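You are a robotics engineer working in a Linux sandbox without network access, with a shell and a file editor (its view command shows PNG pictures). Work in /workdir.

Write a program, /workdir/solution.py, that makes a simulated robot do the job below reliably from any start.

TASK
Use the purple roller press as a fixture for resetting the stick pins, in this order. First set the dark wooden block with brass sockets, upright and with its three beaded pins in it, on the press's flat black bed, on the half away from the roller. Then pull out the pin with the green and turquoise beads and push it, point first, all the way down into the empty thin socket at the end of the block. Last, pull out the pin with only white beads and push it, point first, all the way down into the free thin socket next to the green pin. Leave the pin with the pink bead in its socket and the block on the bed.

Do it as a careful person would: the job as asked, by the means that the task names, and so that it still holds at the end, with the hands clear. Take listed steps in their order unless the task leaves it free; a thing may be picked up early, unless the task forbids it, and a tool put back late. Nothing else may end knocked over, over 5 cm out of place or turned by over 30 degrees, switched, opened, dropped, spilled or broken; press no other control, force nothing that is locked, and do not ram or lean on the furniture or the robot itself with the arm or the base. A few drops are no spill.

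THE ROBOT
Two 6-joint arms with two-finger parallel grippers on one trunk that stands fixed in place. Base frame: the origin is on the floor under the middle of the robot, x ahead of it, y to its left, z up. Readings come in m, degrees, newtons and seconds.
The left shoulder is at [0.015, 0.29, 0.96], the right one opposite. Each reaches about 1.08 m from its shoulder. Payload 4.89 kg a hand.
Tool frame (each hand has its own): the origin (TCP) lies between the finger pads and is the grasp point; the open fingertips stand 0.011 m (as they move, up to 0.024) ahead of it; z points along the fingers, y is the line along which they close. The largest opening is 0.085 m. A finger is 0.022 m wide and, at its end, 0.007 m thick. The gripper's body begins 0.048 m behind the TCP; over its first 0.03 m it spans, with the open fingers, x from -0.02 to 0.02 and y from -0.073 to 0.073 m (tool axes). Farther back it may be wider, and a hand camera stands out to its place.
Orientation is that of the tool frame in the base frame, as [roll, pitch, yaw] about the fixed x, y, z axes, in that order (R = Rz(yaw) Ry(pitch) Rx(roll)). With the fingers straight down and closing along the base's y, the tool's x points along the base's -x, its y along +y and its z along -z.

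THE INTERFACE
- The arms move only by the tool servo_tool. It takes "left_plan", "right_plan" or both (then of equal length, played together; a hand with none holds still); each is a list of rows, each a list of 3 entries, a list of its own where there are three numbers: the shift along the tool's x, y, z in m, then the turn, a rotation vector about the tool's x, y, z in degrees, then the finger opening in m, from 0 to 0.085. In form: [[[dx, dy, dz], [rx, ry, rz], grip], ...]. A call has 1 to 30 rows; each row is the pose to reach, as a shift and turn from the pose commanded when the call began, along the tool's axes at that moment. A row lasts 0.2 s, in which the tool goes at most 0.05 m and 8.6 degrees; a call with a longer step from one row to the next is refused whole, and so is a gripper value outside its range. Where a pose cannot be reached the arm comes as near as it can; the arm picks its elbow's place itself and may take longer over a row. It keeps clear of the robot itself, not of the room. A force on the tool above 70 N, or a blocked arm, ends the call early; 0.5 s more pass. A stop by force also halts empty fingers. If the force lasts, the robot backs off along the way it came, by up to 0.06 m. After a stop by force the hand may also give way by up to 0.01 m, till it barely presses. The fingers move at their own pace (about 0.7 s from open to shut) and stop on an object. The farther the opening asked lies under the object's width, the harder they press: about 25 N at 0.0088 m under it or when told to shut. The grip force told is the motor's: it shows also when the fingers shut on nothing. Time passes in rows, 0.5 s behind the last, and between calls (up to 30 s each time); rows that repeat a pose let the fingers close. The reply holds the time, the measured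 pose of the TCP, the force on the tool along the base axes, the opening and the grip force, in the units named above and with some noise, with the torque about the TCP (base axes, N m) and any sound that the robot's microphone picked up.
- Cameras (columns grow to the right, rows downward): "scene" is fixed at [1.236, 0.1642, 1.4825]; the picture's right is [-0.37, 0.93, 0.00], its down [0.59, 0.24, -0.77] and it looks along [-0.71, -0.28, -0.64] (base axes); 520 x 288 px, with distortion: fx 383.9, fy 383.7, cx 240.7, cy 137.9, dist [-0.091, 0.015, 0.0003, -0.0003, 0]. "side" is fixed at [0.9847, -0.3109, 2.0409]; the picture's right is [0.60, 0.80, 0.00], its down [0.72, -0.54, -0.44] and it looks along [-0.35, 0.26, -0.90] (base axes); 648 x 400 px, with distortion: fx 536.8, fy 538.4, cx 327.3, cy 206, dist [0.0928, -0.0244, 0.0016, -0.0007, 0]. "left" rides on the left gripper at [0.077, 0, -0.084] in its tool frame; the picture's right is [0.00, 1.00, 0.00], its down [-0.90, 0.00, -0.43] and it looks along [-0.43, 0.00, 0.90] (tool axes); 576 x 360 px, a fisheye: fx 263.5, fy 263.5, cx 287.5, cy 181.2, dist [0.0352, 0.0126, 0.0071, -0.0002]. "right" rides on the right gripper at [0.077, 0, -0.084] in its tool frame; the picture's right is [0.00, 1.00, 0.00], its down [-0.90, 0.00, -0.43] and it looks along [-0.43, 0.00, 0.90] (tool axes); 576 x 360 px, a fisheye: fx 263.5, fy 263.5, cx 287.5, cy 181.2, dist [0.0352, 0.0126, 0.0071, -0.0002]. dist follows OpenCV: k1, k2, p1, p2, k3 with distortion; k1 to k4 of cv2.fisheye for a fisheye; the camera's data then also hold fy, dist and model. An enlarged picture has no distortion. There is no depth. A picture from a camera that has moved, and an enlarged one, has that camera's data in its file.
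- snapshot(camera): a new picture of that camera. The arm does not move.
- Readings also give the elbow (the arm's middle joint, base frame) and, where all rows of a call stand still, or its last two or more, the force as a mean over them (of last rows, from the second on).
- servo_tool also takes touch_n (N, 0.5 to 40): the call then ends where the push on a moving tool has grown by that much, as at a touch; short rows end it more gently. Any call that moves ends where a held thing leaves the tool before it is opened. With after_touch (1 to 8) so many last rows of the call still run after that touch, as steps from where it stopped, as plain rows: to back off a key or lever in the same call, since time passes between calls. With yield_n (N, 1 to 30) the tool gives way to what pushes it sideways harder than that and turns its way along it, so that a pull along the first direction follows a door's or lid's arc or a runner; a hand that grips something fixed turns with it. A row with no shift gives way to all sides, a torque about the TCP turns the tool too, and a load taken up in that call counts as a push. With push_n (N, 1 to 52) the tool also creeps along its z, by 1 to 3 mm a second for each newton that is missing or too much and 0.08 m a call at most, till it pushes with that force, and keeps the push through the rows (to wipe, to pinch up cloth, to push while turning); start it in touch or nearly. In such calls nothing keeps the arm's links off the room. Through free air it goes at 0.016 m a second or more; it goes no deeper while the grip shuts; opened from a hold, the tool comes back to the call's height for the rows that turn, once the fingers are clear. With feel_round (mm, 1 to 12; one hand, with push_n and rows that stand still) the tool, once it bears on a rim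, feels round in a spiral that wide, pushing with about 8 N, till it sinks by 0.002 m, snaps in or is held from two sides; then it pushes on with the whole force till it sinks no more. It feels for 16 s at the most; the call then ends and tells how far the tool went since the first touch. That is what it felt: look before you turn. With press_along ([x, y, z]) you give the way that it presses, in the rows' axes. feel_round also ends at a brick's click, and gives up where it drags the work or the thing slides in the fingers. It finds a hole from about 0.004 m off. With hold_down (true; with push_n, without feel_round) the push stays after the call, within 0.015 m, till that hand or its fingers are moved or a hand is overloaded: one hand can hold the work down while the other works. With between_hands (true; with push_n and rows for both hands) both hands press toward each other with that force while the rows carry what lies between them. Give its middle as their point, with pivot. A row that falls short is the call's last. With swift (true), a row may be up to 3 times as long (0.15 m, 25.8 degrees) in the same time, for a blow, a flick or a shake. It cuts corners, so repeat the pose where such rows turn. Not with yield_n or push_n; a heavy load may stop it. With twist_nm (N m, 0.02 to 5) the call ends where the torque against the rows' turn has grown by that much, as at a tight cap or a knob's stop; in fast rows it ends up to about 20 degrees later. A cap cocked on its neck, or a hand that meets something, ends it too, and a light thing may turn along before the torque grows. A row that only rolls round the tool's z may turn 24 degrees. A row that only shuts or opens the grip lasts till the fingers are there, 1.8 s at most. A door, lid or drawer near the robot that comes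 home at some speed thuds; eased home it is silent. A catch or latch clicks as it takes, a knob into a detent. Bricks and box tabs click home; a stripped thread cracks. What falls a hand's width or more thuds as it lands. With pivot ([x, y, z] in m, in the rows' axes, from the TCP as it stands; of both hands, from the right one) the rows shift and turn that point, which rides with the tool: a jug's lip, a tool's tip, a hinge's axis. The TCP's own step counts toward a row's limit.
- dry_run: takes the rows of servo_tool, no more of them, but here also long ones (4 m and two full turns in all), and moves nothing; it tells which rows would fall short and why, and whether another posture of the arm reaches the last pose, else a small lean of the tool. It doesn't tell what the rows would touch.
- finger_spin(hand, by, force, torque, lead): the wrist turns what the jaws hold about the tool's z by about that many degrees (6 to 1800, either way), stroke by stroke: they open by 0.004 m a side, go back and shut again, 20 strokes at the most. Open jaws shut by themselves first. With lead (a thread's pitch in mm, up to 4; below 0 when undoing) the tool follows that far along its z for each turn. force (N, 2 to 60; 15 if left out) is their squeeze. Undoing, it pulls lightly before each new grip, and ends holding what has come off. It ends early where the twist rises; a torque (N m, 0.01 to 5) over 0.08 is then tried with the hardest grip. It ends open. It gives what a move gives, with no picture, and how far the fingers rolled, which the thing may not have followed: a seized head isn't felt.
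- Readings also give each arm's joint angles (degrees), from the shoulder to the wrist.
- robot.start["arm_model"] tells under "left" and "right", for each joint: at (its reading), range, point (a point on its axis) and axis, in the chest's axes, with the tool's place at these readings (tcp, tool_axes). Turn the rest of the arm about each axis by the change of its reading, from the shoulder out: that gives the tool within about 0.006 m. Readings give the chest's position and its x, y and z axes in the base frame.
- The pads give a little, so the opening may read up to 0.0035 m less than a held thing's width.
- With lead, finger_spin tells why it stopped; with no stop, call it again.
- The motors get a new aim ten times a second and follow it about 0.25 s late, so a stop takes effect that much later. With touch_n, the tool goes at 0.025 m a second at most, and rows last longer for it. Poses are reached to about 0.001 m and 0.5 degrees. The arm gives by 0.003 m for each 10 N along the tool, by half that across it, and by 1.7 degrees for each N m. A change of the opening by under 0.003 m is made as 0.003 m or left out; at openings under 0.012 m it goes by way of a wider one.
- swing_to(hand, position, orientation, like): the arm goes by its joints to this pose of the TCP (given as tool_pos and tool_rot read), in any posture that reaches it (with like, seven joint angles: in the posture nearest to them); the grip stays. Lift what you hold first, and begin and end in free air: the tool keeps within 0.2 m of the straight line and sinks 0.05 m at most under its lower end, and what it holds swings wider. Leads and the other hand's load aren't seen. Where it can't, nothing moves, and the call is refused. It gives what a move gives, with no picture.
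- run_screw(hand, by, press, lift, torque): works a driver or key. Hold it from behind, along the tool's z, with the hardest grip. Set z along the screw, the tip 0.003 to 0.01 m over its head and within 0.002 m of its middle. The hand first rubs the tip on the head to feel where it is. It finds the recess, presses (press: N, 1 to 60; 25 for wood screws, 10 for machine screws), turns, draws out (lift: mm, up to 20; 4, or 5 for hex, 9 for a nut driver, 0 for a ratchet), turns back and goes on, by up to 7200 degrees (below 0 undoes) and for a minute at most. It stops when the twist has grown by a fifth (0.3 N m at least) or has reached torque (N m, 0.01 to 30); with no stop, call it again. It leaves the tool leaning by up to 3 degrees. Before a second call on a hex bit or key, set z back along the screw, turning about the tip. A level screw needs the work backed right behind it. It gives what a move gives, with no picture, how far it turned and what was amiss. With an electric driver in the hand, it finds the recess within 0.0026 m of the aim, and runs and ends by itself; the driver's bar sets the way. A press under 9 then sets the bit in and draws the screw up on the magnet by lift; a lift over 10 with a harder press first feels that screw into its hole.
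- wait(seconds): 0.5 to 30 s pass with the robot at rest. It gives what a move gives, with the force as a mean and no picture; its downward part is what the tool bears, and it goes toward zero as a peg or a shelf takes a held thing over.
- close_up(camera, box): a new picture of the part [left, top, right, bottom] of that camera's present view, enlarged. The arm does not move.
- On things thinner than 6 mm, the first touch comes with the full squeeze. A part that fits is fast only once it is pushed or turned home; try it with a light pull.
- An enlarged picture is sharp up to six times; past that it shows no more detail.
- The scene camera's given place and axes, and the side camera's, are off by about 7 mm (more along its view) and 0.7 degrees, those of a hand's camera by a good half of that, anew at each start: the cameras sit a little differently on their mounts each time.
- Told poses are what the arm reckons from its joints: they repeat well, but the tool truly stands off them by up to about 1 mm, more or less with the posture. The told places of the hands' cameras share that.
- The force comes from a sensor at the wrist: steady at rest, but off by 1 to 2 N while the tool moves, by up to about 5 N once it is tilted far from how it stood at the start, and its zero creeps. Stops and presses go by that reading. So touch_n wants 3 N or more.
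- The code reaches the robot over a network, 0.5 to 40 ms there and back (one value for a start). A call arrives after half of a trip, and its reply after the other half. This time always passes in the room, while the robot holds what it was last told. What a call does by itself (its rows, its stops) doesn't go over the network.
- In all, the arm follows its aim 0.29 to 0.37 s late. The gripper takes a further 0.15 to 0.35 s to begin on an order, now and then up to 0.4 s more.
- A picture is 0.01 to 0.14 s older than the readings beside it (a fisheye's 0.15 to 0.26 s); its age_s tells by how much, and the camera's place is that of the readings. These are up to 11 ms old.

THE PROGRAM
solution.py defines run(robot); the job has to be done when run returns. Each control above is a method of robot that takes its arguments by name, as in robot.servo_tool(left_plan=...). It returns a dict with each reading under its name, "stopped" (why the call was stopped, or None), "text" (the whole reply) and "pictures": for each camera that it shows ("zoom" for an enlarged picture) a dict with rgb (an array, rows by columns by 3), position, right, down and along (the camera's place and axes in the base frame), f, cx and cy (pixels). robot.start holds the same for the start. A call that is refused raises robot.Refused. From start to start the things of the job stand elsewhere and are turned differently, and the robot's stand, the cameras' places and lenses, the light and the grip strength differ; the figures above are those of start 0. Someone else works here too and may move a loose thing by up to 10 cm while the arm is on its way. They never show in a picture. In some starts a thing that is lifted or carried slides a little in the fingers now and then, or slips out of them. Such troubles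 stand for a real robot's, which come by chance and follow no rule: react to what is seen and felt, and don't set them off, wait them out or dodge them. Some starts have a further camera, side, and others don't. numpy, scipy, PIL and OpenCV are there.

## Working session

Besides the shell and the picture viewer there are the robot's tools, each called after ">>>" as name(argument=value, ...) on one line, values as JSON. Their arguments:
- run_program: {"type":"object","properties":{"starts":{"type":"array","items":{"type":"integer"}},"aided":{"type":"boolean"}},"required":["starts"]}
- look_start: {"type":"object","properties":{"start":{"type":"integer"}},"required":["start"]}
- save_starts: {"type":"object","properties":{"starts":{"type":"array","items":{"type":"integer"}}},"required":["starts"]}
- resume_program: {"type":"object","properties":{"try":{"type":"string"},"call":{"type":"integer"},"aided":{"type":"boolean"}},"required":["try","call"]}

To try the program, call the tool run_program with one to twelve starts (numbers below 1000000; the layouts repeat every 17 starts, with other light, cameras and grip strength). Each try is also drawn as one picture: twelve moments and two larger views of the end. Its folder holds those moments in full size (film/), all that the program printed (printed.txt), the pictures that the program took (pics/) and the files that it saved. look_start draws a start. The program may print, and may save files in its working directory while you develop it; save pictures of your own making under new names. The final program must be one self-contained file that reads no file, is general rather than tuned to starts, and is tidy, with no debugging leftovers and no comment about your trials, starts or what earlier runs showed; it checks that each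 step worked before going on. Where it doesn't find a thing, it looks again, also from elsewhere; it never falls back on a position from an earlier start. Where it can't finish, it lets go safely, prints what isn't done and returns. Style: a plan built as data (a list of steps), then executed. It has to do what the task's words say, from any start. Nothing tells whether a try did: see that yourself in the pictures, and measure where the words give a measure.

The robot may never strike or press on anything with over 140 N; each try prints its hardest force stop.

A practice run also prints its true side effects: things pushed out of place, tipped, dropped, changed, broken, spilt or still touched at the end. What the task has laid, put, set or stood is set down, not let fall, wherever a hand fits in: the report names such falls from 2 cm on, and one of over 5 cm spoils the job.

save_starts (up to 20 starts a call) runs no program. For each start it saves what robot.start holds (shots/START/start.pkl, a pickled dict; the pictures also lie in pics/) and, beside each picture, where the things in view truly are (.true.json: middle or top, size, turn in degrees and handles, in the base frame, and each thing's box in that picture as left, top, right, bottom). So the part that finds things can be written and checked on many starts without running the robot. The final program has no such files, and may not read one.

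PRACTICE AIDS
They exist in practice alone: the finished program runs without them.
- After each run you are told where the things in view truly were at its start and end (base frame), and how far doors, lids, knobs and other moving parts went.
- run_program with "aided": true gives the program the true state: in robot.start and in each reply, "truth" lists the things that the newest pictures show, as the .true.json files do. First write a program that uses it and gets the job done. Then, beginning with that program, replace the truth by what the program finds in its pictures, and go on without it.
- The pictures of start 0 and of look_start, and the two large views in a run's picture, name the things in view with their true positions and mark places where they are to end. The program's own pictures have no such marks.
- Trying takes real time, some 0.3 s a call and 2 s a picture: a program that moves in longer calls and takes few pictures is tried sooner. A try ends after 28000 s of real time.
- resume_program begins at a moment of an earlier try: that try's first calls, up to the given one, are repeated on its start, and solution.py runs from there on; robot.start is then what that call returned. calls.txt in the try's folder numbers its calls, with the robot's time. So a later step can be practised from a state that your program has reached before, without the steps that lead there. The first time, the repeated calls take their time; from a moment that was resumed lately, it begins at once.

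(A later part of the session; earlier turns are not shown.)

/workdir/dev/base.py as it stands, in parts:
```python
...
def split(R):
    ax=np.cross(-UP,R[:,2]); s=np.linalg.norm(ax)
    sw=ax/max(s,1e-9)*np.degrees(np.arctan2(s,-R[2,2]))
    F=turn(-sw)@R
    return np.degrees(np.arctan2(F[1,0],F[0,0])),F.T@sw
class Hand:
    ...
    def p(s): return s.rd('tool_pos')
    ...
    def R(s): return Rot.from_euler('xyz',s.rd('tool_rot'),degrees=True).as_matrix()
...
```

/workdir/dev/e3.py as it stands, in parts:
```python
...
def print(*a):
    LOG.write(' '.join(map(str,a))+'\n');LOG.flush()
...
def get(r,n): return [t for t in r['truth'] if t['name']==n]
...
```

View /workdir/view/a.jpg

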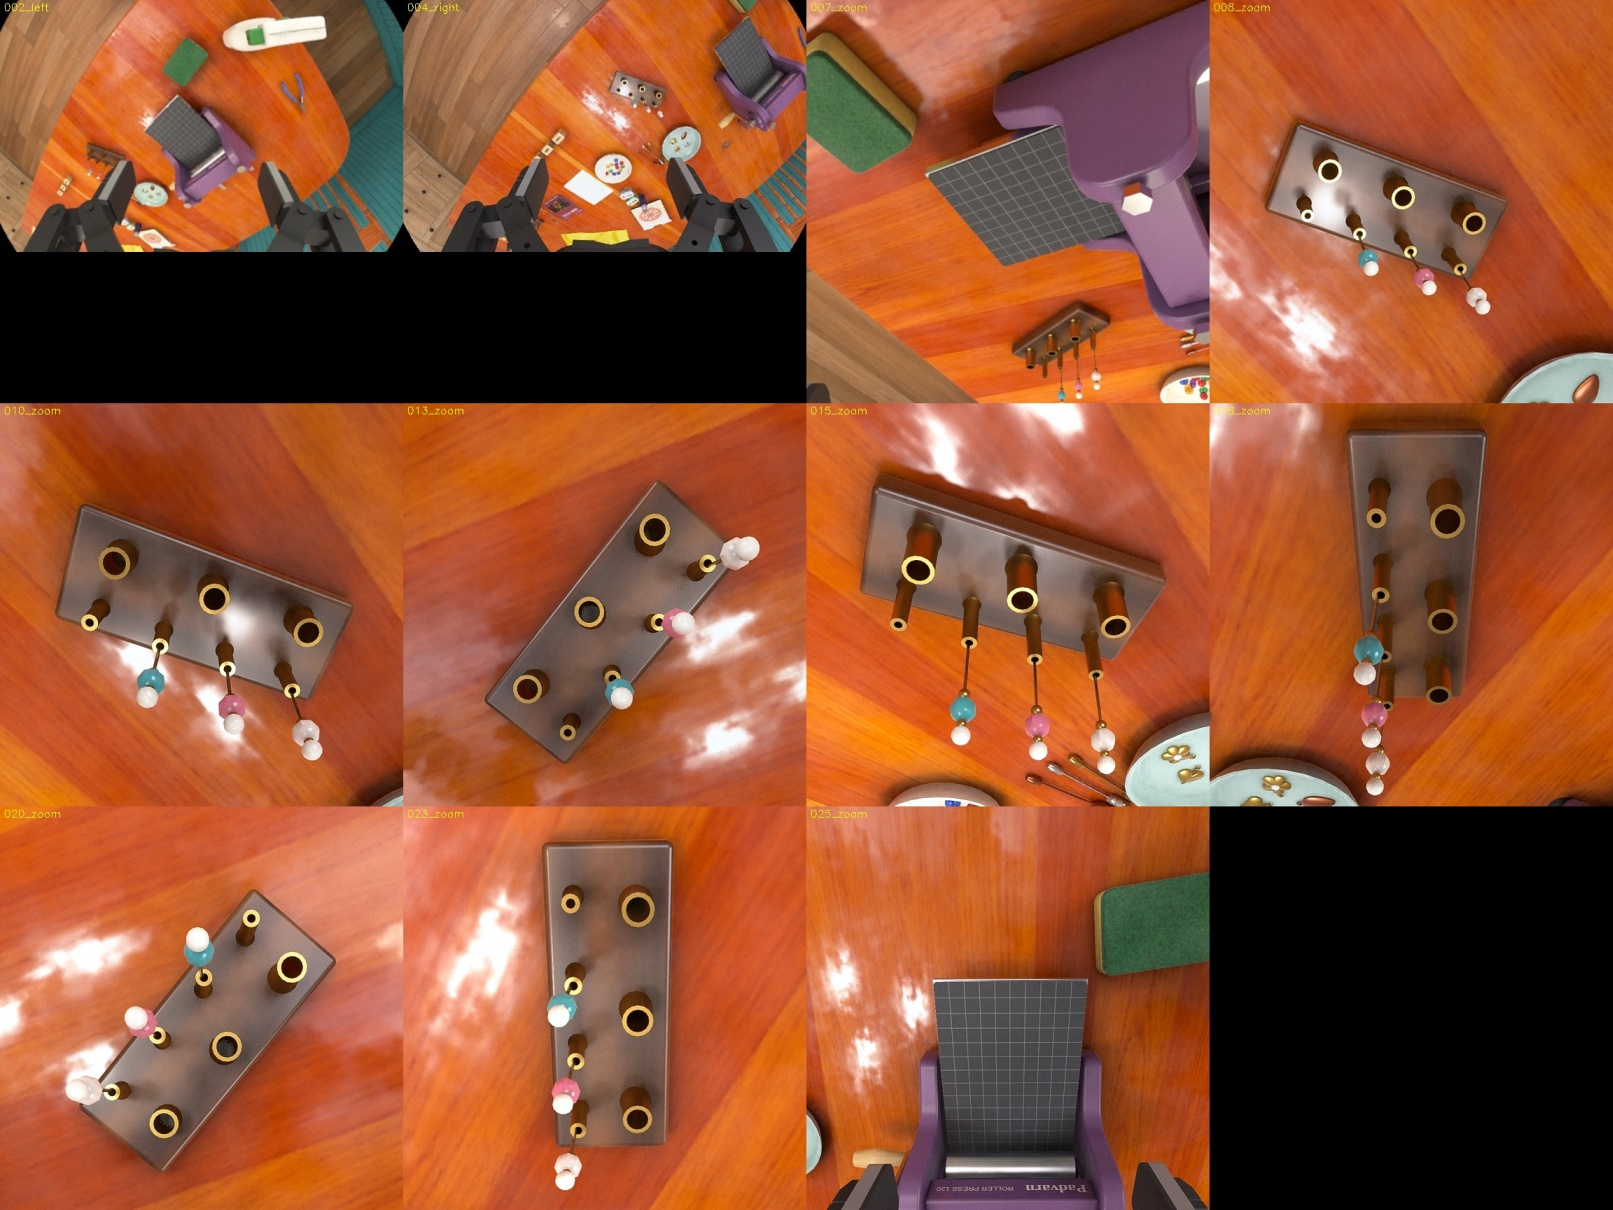

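```bash
cd /workdir; mkdir -p src; cat > src/a_geom.py <<'E'
"""Sets the pin stand on the bed of the roller press, then moves two of its stick pins.

The right hand does the work. The left hand only holds its camera beside the press, so that
a pin in the fingers is seen from two sides. Lengths are in metres, angles in degrees.
"""
from collections import namedtuple
from itertools import combinations, permutations, product

import cv2
import numpy as np
from scipy.optimize import least_squares
from scipy.spatial.transform import Rotation

X, Y, Z = np.eye(3)

# The stand, in its own frame: origin in the middle of its underside, x along it, z up.
Socket = namedtuple("Socket", "mouth inner outer")
STAND_LENGTH, STAND_WIDTH, STAND_THICKNESS = 0.130, 0.052, 0.014
THIN = [Socket(np.array([x, 0.014, 0.040]), 0.0017, 0.0033) for x in (-0.045, -0.015, 0.015, 0.045)]
WIDE = [Socket(np.array([x, -0.011, 0.036]), 0.0045, 0.0061) for x in (-0.042, 0.0, 0.042)]
SOCKETS = THIN + WIDE
MOUTHS = np.array([socket.mouth for socket in SOCKETS])

# A pin that is all the way down, above the stand's underside.
POINT_HEIGHT, BEAD_HEIGHT, PEARL_HEIGHT = 0.014, 0.0755, 0.0875
SHAFT_RADIUS, BEAD_RADIUS, PEARL_RADIUS = 0.0007, 0.0046, 0.0035

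# The press, in its own frame: origin in the middle of the bed's free edge, x toward the roller.
BED_WIDTH, BED_HEIGHT, PRESS_HEIGHT = 0.130, 0.052, 0.166
SEAT = np.array([0.041, 0.0, 0.0])

# The hand camera in the tool frame.
LENS = np.array([0.077, 0.0, -0.084])


class Trouble(Exception):
    """A step did not work out."""


# ---------------------------------------------------------------- geometry

def turn(vector):
    return Rotation.from_rotvec(vector, degrees=True).as_matrix()


def turn_of(matrix):
    return Rotation.from_matrix(matrix).as_rotvec(degrees=True)


def unit(vector):
    return vector / max(np.linalg.norm(vector), 1e-12)


def wrap(angle):
    return (angle + 180) % 360 - 180


def bearing(vector):
    return np.degrees(np.arctan2(vector[1], vector[0]))


def swing(start, end):
    """The shortest rotation vector that takes one direction to another."""
    normal = np.cross(start, end)
    return unit(normal) * np.degrees(np.arctan2(np.linalg.norm(normal), start @ end))


def fingers_down(yaw, lean=0.0):
    """Tool axes with the camera's side toward yaw and the fingertips leaning to that side."""
    return turn(yaw * Z) @ np.diag([1.0, -1.0, -1.0]) @ turn(lean * Y)


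def yaw_and_lean(axes):
    """Splits tool axes into fingers_down(yaw) and a further rotation vector."""
    lean = swing(-Z, axes[:, 2])
    plumb = turn(-lean) @ axes
    return bearing(plumb[:, 0]), plumb.T @ lean


def grid(centre, half, step, across=X, down=Y):
    """The points of a square raster round centre, as rows by columns by 3."""
    ticks = np.arange(-round(half / step), round(half / step) + 1) * step
    return centre + ticks[None, :, None] * across + ticks[:, None, None] * down


class Pose:
    """A frame, given by its origin p and its axes R. Calling it maps points out of the frame."""

    def __init__(self, p, R=np.eye(3)):
        self.p, self.R = np.array(p, float), np.array(R, float)

    def __call__(self, points):
        return np.asarray(points) @ self.R.T + self.p

    def __matmul__(self, other):
        return Pose(self(other.p), self.R @ other.R)

    def inverse(self):
        return Pose(-self.R.T @ self.p, self.R.T)

    def shifted(self, shift):
        return Pose(self.p + shift, self.R)

    def levelled(self):
        return Pose(self.p, turn(self.yaw * Z))

    def near(self, other, distance, angle):
        return (np.linalg.norm(self.p - other.p) < distance
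                and np.linalg.norm(turn_of(self.R.T @ other.R)) < angle)

    @property
    def yaw(self):
        return bearing(self.R[:, 0])

    @property
    def tilt(self):
        return np.linalg.norm(swing(Z, self.R[:, 2]))


# ---------------------------------------------------------------- pictures

class View:
    """A picture with its camera. A hand's camera is corrected by the mount measured for it."""

    def __init__(self, picture, tool=None, mount=None):
        self.picture, self.tool, self.mount = picture, tool, mount
        self.rgb = np.asarray(picture["rgb"], np.float32)
        self.told = Pose(picture["position"], np.column_stack([picture[k] for k in ("right", "down", "along")]))

    def camera(self, mount=None):
        if self.tool is None:
            return self.told
        mount = self.mount if mount is None else mount
        return Pose(self.told.p + self.tool.R @ mount[:3], turn(self.tool.R @ mount[3:]) @ self.told.R)

    def pixels(self, rays):
        """Where directions in the camera's axes fall in the picture."""
        picture = self.picture
        x, y, z = np.moveaxis(rays, -1, 0)
        k = picture.get("dist")
        if picture.get("model") == "fisheye":
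            radius = np.maximum(np.hypot(x, y), 1e-9)
            angle = np.arctan2(radius, z)
            scale = angle * np.polyval([*k[::-1], 1], angle ** 2) / radius
        else:
            scale = 1 / np.maximum(z, 1e-3)
            if k is not None:
                scale = scale * np.polyval([k[4], k[1], k[0], 1], np.minimum((x * x + y * y) * scale ** 2, 1.5))
        return np.stack([picture["cx"] + picture["f"] * x * scale,
                         picture["cy"] + picture.get("fy", picture["f"]) * y * scale], -1)

    def project(self, points, mount=None):
        return self.pixels(self.camera(mount).inverse()(points))

    def pixel_size(self, point):
        return np.linalg.norm(point - self.told.p) / self.picture["f"]

    def colours(self, points):
        """The colours seen at a raster of points."""
        where = self.project(points).astype(np.float32)
        return cv2.remap(self.rgb, where, None, cv2.INTER_LINEAR, borderMode=cv2.BORDER_REPLICATE)

    def frames(self, points):
        """Which of the points lie within the picture."""
        where = self.project(points)
        return np.all((where > 1) & (where < np.array(self.rgb.shape[1::-1]) - 2), axis=-1)

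    def shows(self, points):
        """Which of the points lie within the picture and clear of the camera's own gripper."""
        if self.tool is None:
            return self.frames(points)
        rays = (points - self.told.p) @ self.tool.R
        crossing = LENS + rays * (0.066 / np.maximum(-rays[..., :1], 1e-6))
        behind_gripper = (crossing[..., 2] < 0.026) & (np.abs(crossing[..., 1]) < 0.07 - 0.5 * crossing[..., 2])
        depth = (points - self.told.p) @ self.told.R[:, 2]
        return self.frames(points) & ~behind_gripper & (depth > 0.48 * np.linalg.norm(rays, axis=-1))


def ramp(value, low, high):
    """0 at low, 1 at high, level beyond both."""
    return np.clip((value - low) / (high - low), 0, 1).astype(np.float32)


def blur(image, sigma):
    return cv2.GaussianBlur(np.asarray(image, np.float32), (0, 0), sigma)


def peaks(score, count, spacing):
    """The highest local maxima of a map, as (row, column)."""
    tops = np.argwhere(score >= cv2.dilate(score, np.ones((2 * spacing + 1,) * 2, np.uint8)))
    return [tuple(top) for top in tops[np.argsort(-score[tuple(tops.T)])[:count]]]


E
cat > src/b_vision.py <<'E'
# ---------------------------------------------------------------- the table and the press

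WORKSPACE, WORKSPACE_HALF = np.array([0.72, 0.0, 0.0]), 0.62


def table_height(views):
    """The height of the plane on which the pictures agree best."""
    heights = np.arange(0.60, 0.95, 0.006)
    agreement = []
    for height in heights:
        points = grid(WORKSPACE + height * Z, 0.5, 0.005)
        layers = []
        for view in views:
            shade = np.log(view.colours(points)[..., 1] + 20)
            detail = blur(shade, 1) - blur(shade, 3)
            layers.append((detail / np.sqrt(blur(detail ** 2, 5) + 1e-4), view.shows(points)))
        products = np.concatenate([(a * b)[in_a & in_b] for (a, in_a), (b, in_b) in combinations(layers, 2)])
        agreement.append(products.sum() / (products.size + 2000))
    return float(heights[np.argmax(agreement)])


def box_mean(layer, shown, step, box):
    """For each raster point, the mean of layer over the shown part of a box [x0, x1, y0, y1] beside it,
    and the share of the box that is shown."""
    x0, x1, y0, y1 = np.array(box) / step
    size = (2 * int((x1 - x0) / 2) + 1, 2 * int((y1 - y0) / 2) + 1)
    means = cv2.blur(np.dstack([layer * shown, shown]).astype(np.float32), size, borderType=cv2.BORDER_CONSTANT)
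    means = cv2.warpAffine(means, np.array([[1, 0, -(x0 + x1) / 2], [0, 1, -(y0 + y1) / 2]]), layer.shape[::-1])
    return means[..., 0] / np.maximum(means[..., 1], 0.05), means[..., 1]


def match_press(view, centre, half, step, yaws):
    """The best place for a grey bed with free edges before a purple frame, as (score, pose)."""
    side, band = BED_WIDTH / 2, max(0.008, 3 * step)
    best = (0.0, None)
    for yaw in yaws:
        axes = turn(yaw * Z)
        points = grid(centre, half, step, axes[:, 0], axes[:, 1])
        colours, shown = view.colours(points) + 8, view.shows(points)
        red, green, blue = np.moveaxis(colours, -1, 0)
        grey = ramp(colours.min(-1) / colours.max(-1), 0.62, 0.76) * ramp(green, 215, 175)
        purple = ramp(np.minimum(red, blue) / green, 1.1, 1.25)

        def mean(layer, *box):
            value, share = box_mean(layer, shown, step, box)
            return value * ramp(share, 0.2, 0.5)

        parts = [mean(grey, 0, 0.07, -side, side), mean(purple, 0.13, 0.23, -0.09, 0.09) ** 0.5,
                 mean(grey, 0, band, -side, side) * mean(1 - grey, -band, 0, -side, side),
                 mean(grey, 0, 0.07, side - band, side) * mean(1 - grey, 0, 0.07, side, side + band),
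                 mean(grey, 0, 0.07, -side, band - side) * mean(1 - grey, 0, 0.07, -side - band, -side)]
        score = np.nan_to_num(np.prod(parts, axis=0))
        top = np.unravel_index(score.argmax(), score.shape)
        if score[top] > best[0]:
            best = (float(score[top]), Pose(points[top], axes))
    return best


def spot_press(view, height):
    return match_press(view, WORKSPACE + (height + BED_HEIGHT) * Z, WORKSPACE_HALF, 0.005, range(0, 360, 8))


def fit_press(view, guess):
    """The press near a guess, or None."""
    press = guess
    for half, step, spread in ((0.33, 0.004, 36), (0.2, 0.002, 5), (0.18, 0.001, 1.5)):
        score, press = match_press(view, press.p, half, step, press.yaw + np.linspace(-spread, spread, 11))
        if score < 0.1:
            return None
    return press


def spot_stands(view, height):
    """Oblongs of the stand's size that are darker and duller than all round them, as (score, middle)."""
    step, band = 0.004, 0.012
    end, side = STAND_LENGTH / 2, STAND_WIDTH / 2
    rim = [(-end, end, side + 0.006, side + 0.006 + band), (-end, end, -side - 0.006 - band, -side - 0.006),
           (end + 0.006, end + 0.006 + band, -side, side), (-end - 0.006 - band, -end - 0.006, -side, side)]
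    thirds = [(x, x + 2 * end / 3, -side, side) for x in (-end, -end / 3, end / 3)]
    spots = []
    for yaw in range(0, 180, 12):
        axes = turn(yaw * Z)
        points = grid(WORKSPACE + (height + STAND_THICKNESS) * Z, WORKSPACE_HALF, step, axes[:, 0], axes[:, 1])
        colours, shown = view.colours(points), view.shows(points)
        vivid = np.log(colours.max(-1) - 0.5 * colours.min(-1) + 20)
        means, shares = zip(*[box_mean(vivid, shown, step, box) for box in rim + thirds])
        score = (np.min(means[:4], axis=0) - np.max(means[4:], axis=0)) * ramp(np.min(shares, axis=0), 0.3, 0.6)
        spots += [(float(score[top]), points[top]) for top in peaks(score, 3, 12) if score[top] > 0.05]
    return spots


# ---------------------------------------------------------------- the stand

Sighting = namedtuple("Sighting", "view stand sockets pixels")


def ring_map(view, points, step, socket):
    """How much each raster point looks like the middle of this socket's brass rim (at best 1)."""
    sigma = max(step, 0.7 * view.pixel_size(points.mean((0, 1))))
    brass = np.sqrt(np.maximum(blur(view.colours(points) @ [-0.3, 1.0, -0.3], sigma / step), 0) + 4)
    slope = np.stack(np.gradient(brass)[::-1]) * sigma / step
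    slope = slope / np.sqrt((slope ** 2).sum(0) + 0.15 ** 2) * view.frames(points)
    offsets = np.moveaxis(grid(0 * Z, socket.outer + 3 * sigma, step), -1, 0)[:2]
    radius = np.maximum(np.hypot(*offsets), 1e-9)
    inner, outer = (np.exp(-0.5 * ((radius - edge) / sigma) ** 2) for edge in (socket.inner, socket.outer))
    kernel = offsets / radius * (0.55 * inner / inner.sum() - 0.45 * outer / outer.sum())
    return sum(cv2.filter2D(np.float32(s), -1, np.float32(k), borderType=cv2.BORDER_CONSTANT)
               for s, k in zip(slope, kernel))


def match_sockets(view, guess, half):
    """Lays the pattern of sockets over the rims seen round a guess. Gives (score, stand) pairs, best first."""
    step = 0.0003
    eye = guess.inverse()(view.camera().p)
    found = []
    for row in (THIN, WIDE):
        points = grid(row[0].mouth[2] * Z, half, step)
        score = ring_map(view, guess(points), step, row[0])
        tops = [top for top in peaks(score, 7, 10) if score[top] > 0.3]
        found.append((np.array([complex(*socket.mouth[:2]) for socket in row]),
                      np.array([complex(*(points[top] - eye)[:2]) for top in tops]),
                      np.array([score[top] for top in tops])))
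    matches = []
    for model, seen, _ in found:
        for (a, b), (c, d) in product(combinations(model, 2), permutations(seen, 2)):
            factor = (d - c) / (b - a)
            scale, origin = abs(factor), c - factor * a
            if 0.8 < scale < 1.25:
                score = sum((w * np.exp(-abs((origin + factor * m[:, None] - s) / 0.003) ** 2)).max(1, initial=0).sum()
                            for m, s, w in found)
                rise = (eye[2] - MOUTHS[:, 2].mean()) * (1 - 1 / scale)
                place = [eye[0] + origin.real / scale, eye[1] + origin.imag / scale, rise]
                matches.append((score, guess @ Pose(place, turn(np.angle(factor, deg=True) * Z))))
    return sorted(matches, key=lambda match: -match[0])


def measure_rims(view, stand, reach):
    """The sockets whose rims are seen within reach of where they should be, and their middles in the picture."""
    step = 0.00012
    sockets, pixels = [], []
    for index, socket in enumerate(SOCKETS):
        points = stand(grid(socket.mouth, socket.outer + reach + 0.0015, step))
        score = ring_map(view, points, step, socket)
        score *= np.linalg.norm(points - stand(socket.mouth), axis=-1) < reach
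        if score.max() > 0.45:
            weight = np.maximum(score - 0.8 * score.max(), 0)
            sockets.append(index)
            pixels.append(view.project(np.tensordot(weight, points, 2) / weight.sum()))
    return sockets, np.array(pixels)


def misfit(sighting, stand, mount=None):
    """How far each seen rim lies from where the stand's pose puts it."""
    view = sighting.view
    return (view.project(stand(MOUTHS[sighting.sockets]), mount) - sighting.pixels) * view.pixel_size(stand.p)


def fit_stand(view, guess, tilt_spread=0.4, least=5):
    """The stand within a few millimetres of a guess, as a Sighting, or None."""
    def moved(change):
        return Pose(guess.p + change[:3] / 1000, turn(change[3:]) @ guess.R)

    def errors(change):
        stand = moved(change)
        return np.r_[misfit(sighting, stand).ravel() / 0.0001, change / 10, swing(Z, stand.R[:, 2]) / tilt_spread]

    stand = guess
    for reach in (0.0035, 0.0015):
        sighting = Sighting(view, stand, *measure_rims(view, stand, reach))
        if len(sighting.sockets) < 3:
            return None
        stand = moved(least_squares(errors, np.zeros(6), loss="soft_l1", f_scale=2).x)
    good = np.linalg.norm(misfit(sighting, stand), axis=1) < 0.0005
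    if good.sum() < least:
        return None
    return Sighting(view, stand, np.array(sighting.sockets)[good], sighting.pixels[good])


def search_stand(view, guess, half=0.11, tilt_spread=0.4, least=5):
    """The stand, turned any way, within half of a guess, as a Sighting, or None."""
    tried, sightings = [], []
    for score, stand in match_sockets(view, guess, half):
        if score < 1.3 or len(tried) == 3:
            break
        if not any(stand.near(other, 0.01, 10) for other in tried):
            tried.append(stand)
            sightings.append(fit_stand(view, stand, tilt_spread, least))
            if sightings[-1] and len(sightings[-1].sockets) > len(THIN):
                break
    return max(filter(None, sightings), key=lambda sighting: len(sighting.sockets), default=None)


def fit_mount(groups):
    """How a hand's camera sits on its mount, from groups of sightings, each of the stand at one place.
    Gives the mount (shift and turn in the tool's axes) and the misfit that remains."""
    def misfits(values):
        mount = np.r_[values[:3] / 1000, values[3:6]]
        return np.concatenate([
            misfit(sighting, Pose(place[:3] / 1000, turn(place[3] * Z)), mount).ravel()
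            for group, place in zip(groups, values[6:].reshape(-1, 4)) for sighting in group])

    def errors(values):
        return np.r_[misfits(values) / 0.0004, values[:3] / 4, values[3:6] / 0.4]

    start = np.concatenate([np.zeros(6)] + [np.r_[group[0].stand.p * 1000, group[0].stand.yaw] for group in groups])
    values = least_squares(errors, start).x
    return np.r_[values[:3] / 1000, values[3:6]], np.sqrt(np.mean(misfits(values) ** 2))


E
cat src/a_geom.py src/b_vision.py > dev/sol.py
cat > dev/t1.py <<'E'
import sys,pickle,time; sys.path.insert(0,'dev')
from sol import *
np.set_printoptions(precision=2,suppress=True,linewidth=150)
out=pickle.load(open('runs/006_start3/out.pkl','rb'))
mount=np.zeros(6)
def V(r,h,m=None):
    return View(list(r['pictures'].values())[0],Pose(r[h+'_tool_pos'],Rotation.from_euler('xyz',r[h+'_tool_rot'],degrees=True).as_matrix()),mount if m is None else m)
S=[]
for r in out[3:10]:
    t=time.time();s=search_stand(V(r,'right'),Pose([0.76,-0.13,0.77]));S.append(s)
    print(s.stand.p*1000,round(s.stand.yaw,2),round(s.stand.tilt,2),s.sockets,np.linalg.norm(misfit(s,s.stand),axis=1)*1000,round(time.time()-t,2))
m,e=fit_mount([S]);print(m[:3]*1000,m[3:],e*1000)
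for sub in ([0,1,2,4],[0,2,4,5],[0,2,5],[0,1,3,6],[0,3,5],[0,2,3,5]):
    m2,e=fit_mount([[S[i] for i in sub]]);print(sub,m2[:3]*1000,m2[3:],e*1000)
mount[:]=m
for s in S:
    s=fit_stand(s.view,search_stand(s.view,s.stand).stand,10); print(s.stand.p*1000,round(s.stand.yaw,2),round(s.stand.tilt,2),np.linalg.norm(misfit(s,s.stand),axis=1)*1000)
# free structure
def res(x):
    P=MOUTHS+x[6:27].reshape(-1,3)/1000; mm=np.r_[x[:3]/1000,x[3:6]]; d=x[27:].reshape(-1,3)
    return np.concatenate([((q.view.project(s.stand.levelled()(P[q.sockets])+d[i]/1000,mm)-q.pixels)*q.view.pixel_size(s.stand.p)).ravel()/5e-5 for i,q in enumerate(S)]+[d.ravel()/0.4])
x=least_squares(res,np.zeros(27+21)).x; P=MOUTHS*1000+x[6:27].reshape(-1,3); print(x[:6]);print(P-P[:4].mean(0)+[0,14,40]); print(x[27:].reshape(-1,3).T)
for so in (THIN[3],WIDE[1]):
    q=search_stand(S[2].view,s.stand);r=np.arange(0.5,8,0.1)/1000;a=np.linspace(0,2*np.pi,60)
    pr=(q.view.colours(q.stand(so.mouth+r[:,None,None]*np.stack([np.cos(a),np.sin(a),0*a],-1)[None]))@[-.3,1,-.3]).mean(1);g=np.gradient(pr);print(r[g.argmax()],r[g.argmin()])
for r,h,mm in ((out[10],'right',None),(out[2],'left',np.zeros(6)),(out[0],'left',np.zeros(6))):
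    t=time.time();p=fit_press(V(r,h,mm),Pose([0.6,0.1,0.812],turn(50*Z)));print(p([0.075,0,0])*1000,p.yaw,time.time()-t)
v=V(out[10],'right');p=fit_press(v,Pose([0.6,0.1,0.812],turn(50*Z)))
im=v.colours(p(grid(np.array([0.08,0,0]),0.12,0.0003)))[:,:,::-1].astype(np.uint8).copy()
cv2.rectangle(im,(400-267,400-217),(400+233,400+217),(0,255,0),1);cv2.imwrite('view/a.jpg',im)
E
python3 dev/t1.py
```

```text
Traceback (most recent call last):
  File "/workdir/dev/t1.py", line 10, in <module>
    t=time.time();s=search_stand(V(r,'right'),Pose([0.76,-0.13,0.77]));S.append(s)
                                 ~^^^^^^^^^^^
  File "/workdir/dev/t1.py", line 7, in V
    return View(list(r['pictures'].values())[0],Pose(r[h+'_tool_pos'],Rotation.from_euler('xyz',r[h+'_tool_rot'],degrees=True).as_matrix()),mount if m is None else m)
                                                     ~^^^^^^^^^^^^^^^
KeyError: 'right_tool_pos'
```

View /workdir/view/a.jpg

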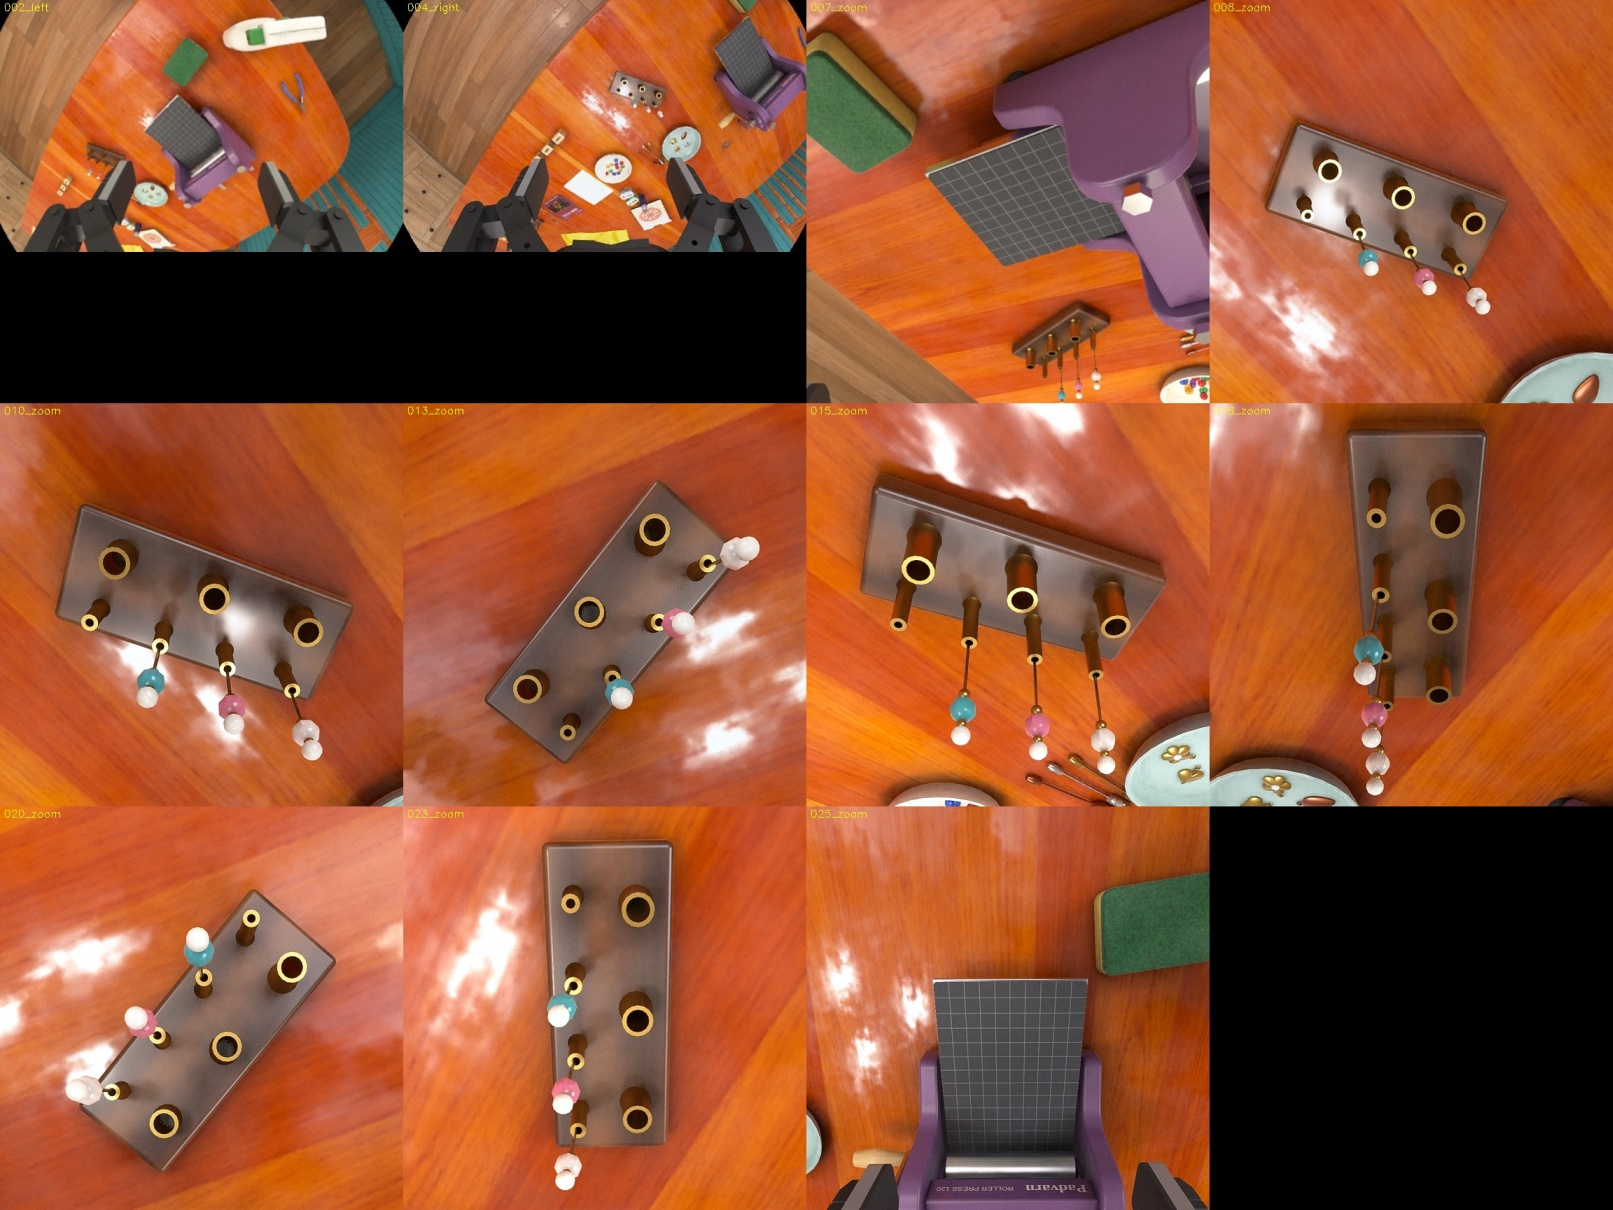

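```bash
cd /workdir; cat > dev/util.py <<'E'
import re,json,glob,pickle,time,sys
from sol import *
np.set_printoptions(precision=2,suppress=True,linewidth=170)
def logposes(d):
    P=[]
    for l in open(d+'/log.txt'):
        m=re.match(r'[\d.]+ (left|right) \[(.*?)\] \[(.*?)\]',l)
        if m: P.append((m[1],Pose(np.array(m[2].split(),float),Rotation.from_euler('xyz',np.array(m[3].split(),float),degrees=True).as_matrix())))
    return P
def toolfor(P,pic):
    return min(P,key=lambda q:np.linalg.norm(q[1](LENS)-pic['position']))
def loadpic(f):
    p=json.load(open(f[:-4]+'.json')); p={k:(np.array(v) if isinstance(v,list) else v) for k,v in p.items()}; p['rgb']=cv2.imread(f)[:,:,::-1]; return p
E
sed -i 's/^from sol import \*/from util import *\nPP=logposes("runs\/006_start3")/; s/    return View(list.*/    pic=list(r["pictures"].values())[0]; return View(pic,toolfor(PP,pic)[1],mount if m is None else m)/' dev/t1.py; python3 dev/t1.py
```

```text
[ 768.57 -120.93  756.35] -109.41 0.18 [0 1 2 3 4 5 6] [0.02 0.01 0.02 0.03 0.01 0.01 0.04] 0.56
[ 769.48 -120.3   756.97] -109.41 0.14 [0 1 2 3 4 5 6] [0.03 0.05 0.04 0.03 0.   0.04 0.03] 0.43
[ 769.09 -122.78  756.38] -109.35 0.03 [0 1 2 3 4 5 6] [0.07 0.27 0.13 0.04 0.04 0.02 0.05] 0.41
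[ 770.8  -120.06  758.51] -109.61 0.34 [0 1 2 3 4 5 6] [0.04 0.01 0.01 0.02 0.03 0.01 0.01] 0.4
[ 766.76 -117.58  757.83] -109.5 0.26 [0 1 2 3 4 5 6] [0.23 0.11 0.05 0.04 0.14 0.07 0.05] 0.36
[ 765.19 -121.27  756.24] -109.36 0.19 [0 1 2 3 4 5 6] [0.04 0.16 0.03 0.03 0.04 0.03 0.03] 0.41
[ 766.35 -119.2   756.98] -109.43 0.15 [0 1 2 3 4 5 6] [0.02 0.04 0.03 0.01 0.03 0.01 0.02] 0.39
[ 3.52 -2.39 -3.54] [-0.22 -0.24  0.09] 0.1370394599458601
[0, 1, 2, 4] [ 3.53 -2.45 -3.96] [-0.21 -0.25  0.09] 0.06982367999462792
[0, 2, 4, 5] [ 3.57 -2.39 -3.44] [-0.24 -0.26  0.12] 0.10261299041583113
[0, 2, 5] [ 1.36 -2.08  0.28] [-0.13  0.01 -0.03] 0.06063427658090305
[0, 1, 3, 6] [ 3.64 -2.57 -3.53] [-0.24 -0.26  0.01] 0.10648493912469405
[0, 3, 5] [ 3.1  -2.54 -4.23] [-0.29 -0.19  0.02] 0.03510239404336747
[0, 2, 3, 5] [ 3.73 -2.46 -3.32] [-0.22 -0.31 -0.01] 0.12119673401120207
[ 766.8  -122.03  761.06] -109.55 0.17 [0.01 0.01 0.   0.02 0.01 0.02 0.02]
[ 767.   -121.93  760.76] -109.53 0.3 [0.03 0.04 0.03 0.02 0.02 0.05 0.01]
[ 767.19 -121.97  760.72] -109.49 0.38 [0.07 0.25 0.13 0.04 0.04 0.02 0.05]
[ 766.86 -121.61  760.81] -109.65 0.17 [0.02 0.01 0.   0.02 0.02 0.01 0.01]
[ 767.04 -121.59  760.5 ] -109.52 0.21 [0.24 0.09 0.05 0.04 0.13 0.07 0.04]
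[ 767.33 -121.84  760.68] -109.52 0.36 [0.05 0.13 0.04 0.01 0.02 0.01 0.02]
[ 766.89 -121.69  760.9 ] -109.53 0.23 [0.   0.02 0.03 0.01 0.01 0.01 0.  ]
[ 3.37 -2.44 -3.8  -0.26 -0.2   0.17]
[[-45.05  14.06  40.  ]
 [-14.98  13.96  40.15]
 [ 14.99  14.01  39.92]
 [ 45.04  13.97  39.92]
 [-42.1  -10.92  35.96]
 [ -0.05 -10.99  35.92]
 [ 42.   -11.06  35.86]]
[[-0.03 -0.07  0.05  0.01  0.02  0.2  -0.18]
 [-0.03 -0.15 -0.16  0.21  0.11  0.04 -0.02]
 [-0.1   0.08  0.01  0.02 -0.17  0.04  0.12]]
0.0016999999999999997 0.0033999999999999994
0.004499999999999999 0.006199999999999998Traceback (most recent call last):
  File "/workdir/dev/t1.py", line 28, in <module>
    t=time.time();p=fit_press(V(r,h,mm),Pose([0.6,0.1,0.812],turn(50*Z)));print(p([0.075,0,0])*1000,p.yaw,time.time()-t)
                                                                                ~^^^^^^^^^^^^^
TypeError: 'NoneType' object is not callable
```

```bash
cd /workdir; python3 - <<'E'
s=open('src/a_geom.py').read()
s=s.replace("0.0017, 0.0033)","0.0017, 0.0034)").replace("0.0045, 0.0061)","0.0045, 0.0062)")
s=s.replace("""    def __init__(self, picture, tool=None, mount=None):
        self.picture, self.tool, self.mount = picture, tool, mount
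""","""    def __init__(self, picture, tool=None, mount=None, gap=0.0):
        self.picture, self.tool, self.mount, self.gap = picture, tool, mount, gap
""")
s=s.replace("""        crossing = LENS + rays * (0.066 / np.maximum(-rays[..., :1], 1e-6))
        behind_gripper = (crossing[..., 2] < 0.026) & (np.abs(crossing[..., 1]) < 0.07 - 0.5 * crossing[..., 2])
""","""        crossing = LENS + rays * (0.066 / np.maximum(-rays[..., :1], 1e-6))
        aside, ahead = np.abs(crossing[..., 1]), crossing[..., 2]
        between_fingers = (ahead > -0.035) & (aside < 0.4 * self.gap + 0.4 * np.minimum(ahead + 0.01, 0))
        behind_gripper = (ahead < 0.026) & (aside < self.gap / 2 + 0.025 - 0.5 * ahead) & ~between_fingers
""")
open('src/a_geom.py','w').write(s)
s=open('src/b_vision.py').read()
s=s.replace("mean(purple, 0.13, 0.23, -0.09, 0.09) ** 0.5,","ramp(mean(purple, 0.07, 0.23, -0.09, 0.09), 0.02, 0.12),")
open('src/b_vision.py','w').write(s)
E
cat src/a_geom.py src/b_vision.py > dev/sol.py; sed -i 's/mount if m is None else m)/mount if m is None else m,0.085)/' dev/t1.py; python3 dev/t1.py | tail -3
```

```text
[662.18 134.32 812.  ] 45.1 0.9387037754058838
[658.17 135.74 812.  ] 44.1 1.0352115631103516
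[660.11 130.76 812.  ] 45.7 1.09079909324646
```

>>> save_starts(starts=[117,118,119,120,121,122,123,124,125,126,127,128,129,130,131,132,133,134,135,136])

```text
shots/117: start.pkl, pics/000_scene.true.json, pics/000_right.true.json, pics/000_left.true.json, pics/000_side.true.json
shots/118: start.pkl, pics/000_scene.true.json, pics/000_right.true.json, pics/000_left.true.json, pics/000_side.true.json
shots/119: start.pkl, pics/000_scene.true.json, pics/000_right.true.json, pics/000_left.true.json, pics/000_side.true.json
shots/120: start.pkl, pics/000_scene.true.json, pics/000_right.true.json, pics/000_left.true.json, pics/000_side.true.json
shots/121: start.pkl, pics/000_scene.true.json, pics/000_right.true.json, pics/000_left.true.json, pics/000_side.true.json
shots/122: start.pkl, pics/000_scene.true.json, pics/000_right.true.json, pics/000_left.true.json, pics/000_side.true.json
shots/123: start.pkl, pics/000_scene.true.json, pics/000_right.true.json, pics/000_left.true.json, pics/000_side.true.json
shots/124: start.pkl, pics/000_scene.true.json, pics/000_right.true.json, pics/000_left.true.json, pics/000_side.true.json
shots/125: start.pkl, pics/000_scene.true.json, pics/000_right.true.json, pics/000_left.true.json, pics/000_side.true.json
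shots/126: start.pkl, pics/000_scene.true.json, pics/000_right.true.json, pics/000_left.true.json, pics/000_side.true.json
shots/127: start.pkl, pics/000_scene.true.json, pics/000_right.true.json, pics/000_left.true.json, pics/000_side.true.json
shots/128: start.pkl, pics/000_scene.true.json, pics/000_right.true.json, pics/000_left.true.json, pics/000_side.true.json
shots/129: start.pkl, pics/000_scene.true.json, pics/000_right.true.json, pics/000_left.true.json, pics/000_side.true.json
shots/130: start.pkl, pics/000_scene.true.json, pics/000_right.true.json, pics/000_left.true.json, pics/000_side.true.json
shots/131: start.pkl, pics/000_scene.true.json, pics/000_right.true.json, pics/000_left.true.json, pics/000_side.true.json
shots/132: start.pkl, pics/000_scene.true.json, pics/000_right.true.json, pics/000_left.true.json, pics/000_side.true.json
shots/133: start.pkl, pics/000_scene.true.json, pics/000_right.true.json, pics/000_left.true.json, pics/000_side.true.json
shots/134: start.pkl, pics/000_scene.true.json, pics/000_right.true.json, pics/000_left.true.json, pics/000_side.true.json
shots/135: start.pkl, pics/000_scene.true.json, pics/000_right.true.json, pics/000_left.true.json, pics/000_side.true.json
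shots/136: start.pkl, pics/000_scene.true.json, pics/000_right.true.json, pics/000_left.true.json, pics/000_side.true.json
```

```bash
cd /workdir; cat > dev/t2.py <<'E'
import sys; sys.path.insert(0,'dev')
from util import *
for s in list(range(17))+list(range(117,137)):
    st=pickle.load(open(f'shots/{s}/start.pkl','rb')); th={}
    for f in glob.glob(f'shots/{s}/pics/*.true.json'):
        for t in json.load(open(f))['things']: th[t['name']]=t
    V={c:View(p,Pose(st[c+'_tool_pos'],Rotation.from_euler('xyz',st[c+'_tool_rot'],degrees=True).as_matrix()),np.zeros(6),0.085) if c in('left','right') else View(p) for c,p in st['pictures'].items()}
    t=time.time();h=table_height(list(V.values())); h2=table_height([v for c,v in V.items() if c!='side']);t=time.time()-t
    o=f'{s} h {h:.3f} {h2:.3f} | P '
    for c,v in V.items():
        sc,p=spot_press(v,h)
        o+=f"{c[:2]} {sc:.2f}/{np.linalg.norm(p([0.075,0,0])-th['bed of the roller press']['top'])*1000:.0f} " if p else c[:2]+' - '
    o+='| S '
    for c,v in V.items():
        sp=sorted(spot_stands(v,h),key=lambda a:-a[0]); keep=[]
        for a in sp:
            if all(np.linalg.norm(a[1]-b[1])>0.05 for b in keep): keep.append(a)
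        d=[np.linalg.norm(a[1]-th['stick pin stand']['centre']) for a in keep]
        i=[k for k in range(len(d)) if d[k]<0.04]
        oth=max([keep[k][0] for k in range(len(d)) if d[k]>=0.04],default=0)
        o+=f"{c[:2]} {keep[i[0]][0] if i else 0:.2f}({oth:.2f}) "
    print(o,flush=True)
print(t)
E
python3 dev/t2.py
```

```text
0 h 0.744 0.744 | P sc 0.43/16 ri 0.04/22 le 0.43/18 si 0.41/18 | S sc 0.48(0.23) ri 0.44(0.19) le 0.10(0.18) si 0.55(0.44) 
1 h 0.762 0.756 | P sc 0.28/6 ri 0.00/126 le 0.29/5 si 0.37/6 | S sc 0.23(0.20) ri 0.00(0.12) le 0.00(0.23) si 0.19(0.33) 
2 h 0.762 0.762 | P sc 0.25/10 ri 0.03/14 le 0.34/10 si 0.25/8 | S sc 0.46(0.29) ri 0.00(0.14) le 0.00(0.16) si 0.39(0.26) 
3 h 0.762 0.768 | P sc 0.44/16 ri 0.28/10 le 0.37/5 si 0.36/4 | S sc 0.38(0.28) ri 0.00(0.28) le 0.00(0.21) si 0.23(0.33) 
4 h 0.750 0.744 | P sc 0.39/30 ri 0.36/19 le 0.45/11 si 0.38/17 | S sc 0.48(0.26) ri 0.00(0.19) le 0.45(0.17) si 0.26(0.33) 
5 h 0.756 0.756 | P sc 0.40/12 ri 0.34/5 le 0.35/10 si 0.14/5 | S sc 0.45(0.18) ri 0.42(0.19) le 0.00(0.25) si 0.45(0.45) 
6 h 0.762 0.756 | P sc 0.31/15 ri 0.04/20 le 0.28/4 si 0.39/11 | S sc 0.44(0.30) ri 0.00(0.14) le 0.00(0.20) si 0.38(0.28) 
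7 h 0.768 0.726 | P sc 0.28/37 ri 0.27/18 le 0.36/9 si 0.39/9 | S sc 0.51(0.25) ri 0.52(0.23) le 0.48(0.19) si 0.40(0.28) 
8 h 0.762 0.762 | P sc 0.14/6 ri 0.40/12 le 0.43/8 si 0.33/10 | S sc 0.45(0.36) ri 0.00(0.24) le 0.00(0.20) si 0.33(0.51) 
9 h 0.762 0.762 | P sc 0.31/9 ri 0.25/9 le 0.43/7 si 0.00/320 | S sc 0.55(0.25) ri 0.45(0.14) le 0.48(0.17) si 0.42(0.35) 
10 h 0.780 0.768 | P sc 0.24/26 ri 0.21/40 le 0.18/22 si 0.31/22 | S sc 0.59(0.32) ri 0.00(0.12) le 0.00(0.16) si 0.27(0.34) 
11 h 0.786 0.762 | P sc 0.26/38 ri 0.22/58 le 0.13/32 si 0.27/28 | S sc 0.00(0.55) ri 0.00(0.16) le 0.00(0.21) si 0.51(0.24) 
12 h 0.750 0.750 | P sc 0.30/13 ri 0.31/12 le 0.41/10 si 0.46/12 | S sc 0.55(0.28) ri 0.39(0.28) le 0.00(0.22) si 0.46(0.23) 
13 h 0.756 0.756 | P sc 0.33/13 ri 0.38/10 le 0.42/6 si 0.17/8 | S sc 0.47(0.20) ri 0.00(0.26) le 0.00(0.22) si 0.36(0.22) 
14 h 0.750 0.750 | P sc 0.48/10 ri 0.28/14 le 0.36/10 si 0.45/12 | S sc 0.39(0.24) ri 0.10(0.20) le 0.39(0.19) si 0.43(0.36) 
15 h 0.768 0.762 | P sc 0.35/9 ri 0.33/9 le 0.22/11 si 0.40/9 | S sc 0.55(0.25) ri 0.16(0.25) le 0.47(0.22) si 0.44(0.37) 
16 h 0.762 0.906 | P sc 0.33/9 ri 0.00/97 le 0.32/10 si 0.38/6 | S sc 0.47(0.28) ri 0.00(0.13) le 0.00(0.26) si 0.43(0.21) 
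117 h 0.768 0.768 | P sc 0.36/17 ri 0.27/14 le 0.35/9 si 0.32/13 | S sc 0.36(0.33) ri 0.50(0.24) le 0.45(0.15) si 0.45(0.58) 
118 h 0.756 0.756 | P sc 0.30/10 ri 0.29/6 le 0.29/6 si 0.39/15 | S sc 0.58(0.26) ri 0.00(0.26) le 0.00(0.19) si 0.50(0.33) 
119 h 0.762 0.762 | P sc 0.37/4 ri 0.05/12 le 0.43/3 si 0.15/6 | S sc 0.61(0.36) ri 0.14(0.23) le 0.32(0.18) si 0.56(0.29) 
120 h 0.762 0.762 | P sc 0.36/7 ri 0.01/29 le 0.31/5 si 0.23/13 | S sc 0.24(0.27) ri 0.00(0.09) le 0.00(0.23) si 0.24(0.33) 
121 h 0.768 0.768 | P sc 0.35/15 ri 0.06/25 le 0.36/8 si 0.37/12 | S sc 0.57(0.29) ri 0.00(0.09) le 0.00(0.17) si 0.42(0.31) 
122 h 0.762 0.762 | P sc 0.48/17 ri 0.35/6 le 0.44/5 si 0.35/10 | S sc 0.49(0.19) ri 0.51(0.19) le 0.00(0.19) si 0.35(0.32) 
123 h 0.762 0.762 | P sc 0.30/11 ri 0.27/10 le 0.40/10 si 0.36/4 | S sc 0.42(0.25) ri 0.49(0.19) le 0.41(0.18) si 0.20(0.48) 
124 h 0.756 0.756 | P sc 0.35/14 ri 0.07/20 le 0.41/8 si 0.35/8 | S sc 0.59(0.22) ri 0.00(0.11) le 0.00(0.16) si 0.47(0.41) 
125 h 0.774 0.774 | P sc 0.29/16 ri 0.26/30 le 0.29/14 si 0.36/14 | S sc 0.40(0.23) ri 0.05(0.26) le 0.00(0.22) si 0.49(0.28) 
126 h 0.774 0.780 | P sc 0.32/20 ri 0.25/22 le 0.27/17 si 0.32/16 | S sc 0.41(0.22) ri 0.49(0.23) le 0.52(0.14) si 0.31(0.50) 
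127 h 0.768 0.768 | P sc 0.45/19 ri 0.20/23 le 0.11/14 si 0.34/11 | S sc 0.57(0.22) ri 0.00(0.28) le 0.29(0.20) si 0.40(0.43) 
128 h 0.774 0.768 | P sc 0.31/25 ri 0.06/30 le 0.22/15 si 0.27/14 | S sc 0.50(0.27) ri 0.40(0.17) le 0.56(0.13) si 0.44(0.50) 
129 h 0.756 0.756 | P sc 0.33/4 ri 0.31/9 le 0.40/6 si 0.44/8 | S sc 0.32(0.22) ri 0.00(0.25) le 0.00(0.19) si 0.28(0.56) 
130 h 0.768 0.768 | P sc 0.40/9 ri 0.21/23 le 0.21/10 si 0.40/12 | S sc 0.46(0.48) ri 0.00(0.22) le 0.00(0.19) si 0.51(0.64) 
131 h 0.750 0.750 | P sc 0.37/11 ri 0.32/17 le 0.46/10 si 0.45/13 | S sc 0.54(0.24) ri 0.15(0.21) le 0.34(0.15) si 0.48(0.32) 
132 h 0.768 0.768 | P sc 0.33/15 ri 0.05/32 le 0.33/11 si 0.31/11 | S sc 0.62(0.29) ri 0.00(0.08) le 0.00(0.19) si 0.30(0.39) 
133 h 0.756 0.756 | P sc 0.48/12 ri 0.03/29 le 0.44/8 si 0.40/11 | S sc 0.44(0.16) ri 0.46(0.10) le 0.38(0.22) si 0.51(0.55) 
134 h 0.756 0.774 | P sc 0.21/5 ri 0.34/11 le 0.32/7 si 0.16/14 | S sc 0.54(0.27) ri 0.49(0.27) le 0.51(0.19) si 0.43(0.39) 
135 h 0.762 0.768 | P sc 0.32/7 ri 0.27/16 le 0.36/17 si 0.36/9 | S sc 0.54(0.26) ri 0.36(0.17) le 0.00(0.17) si 0.52(0.49) 
136 h 0.750 0.756 | P sc 0.30/23 ri 0.00/243 le 0.42/11 si 0.37/15 | S sc 0.57(0.27) ri 0.44(0.13) le 0.12(0.18) si 0.48(0.37) 
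3.4776084423065186
```

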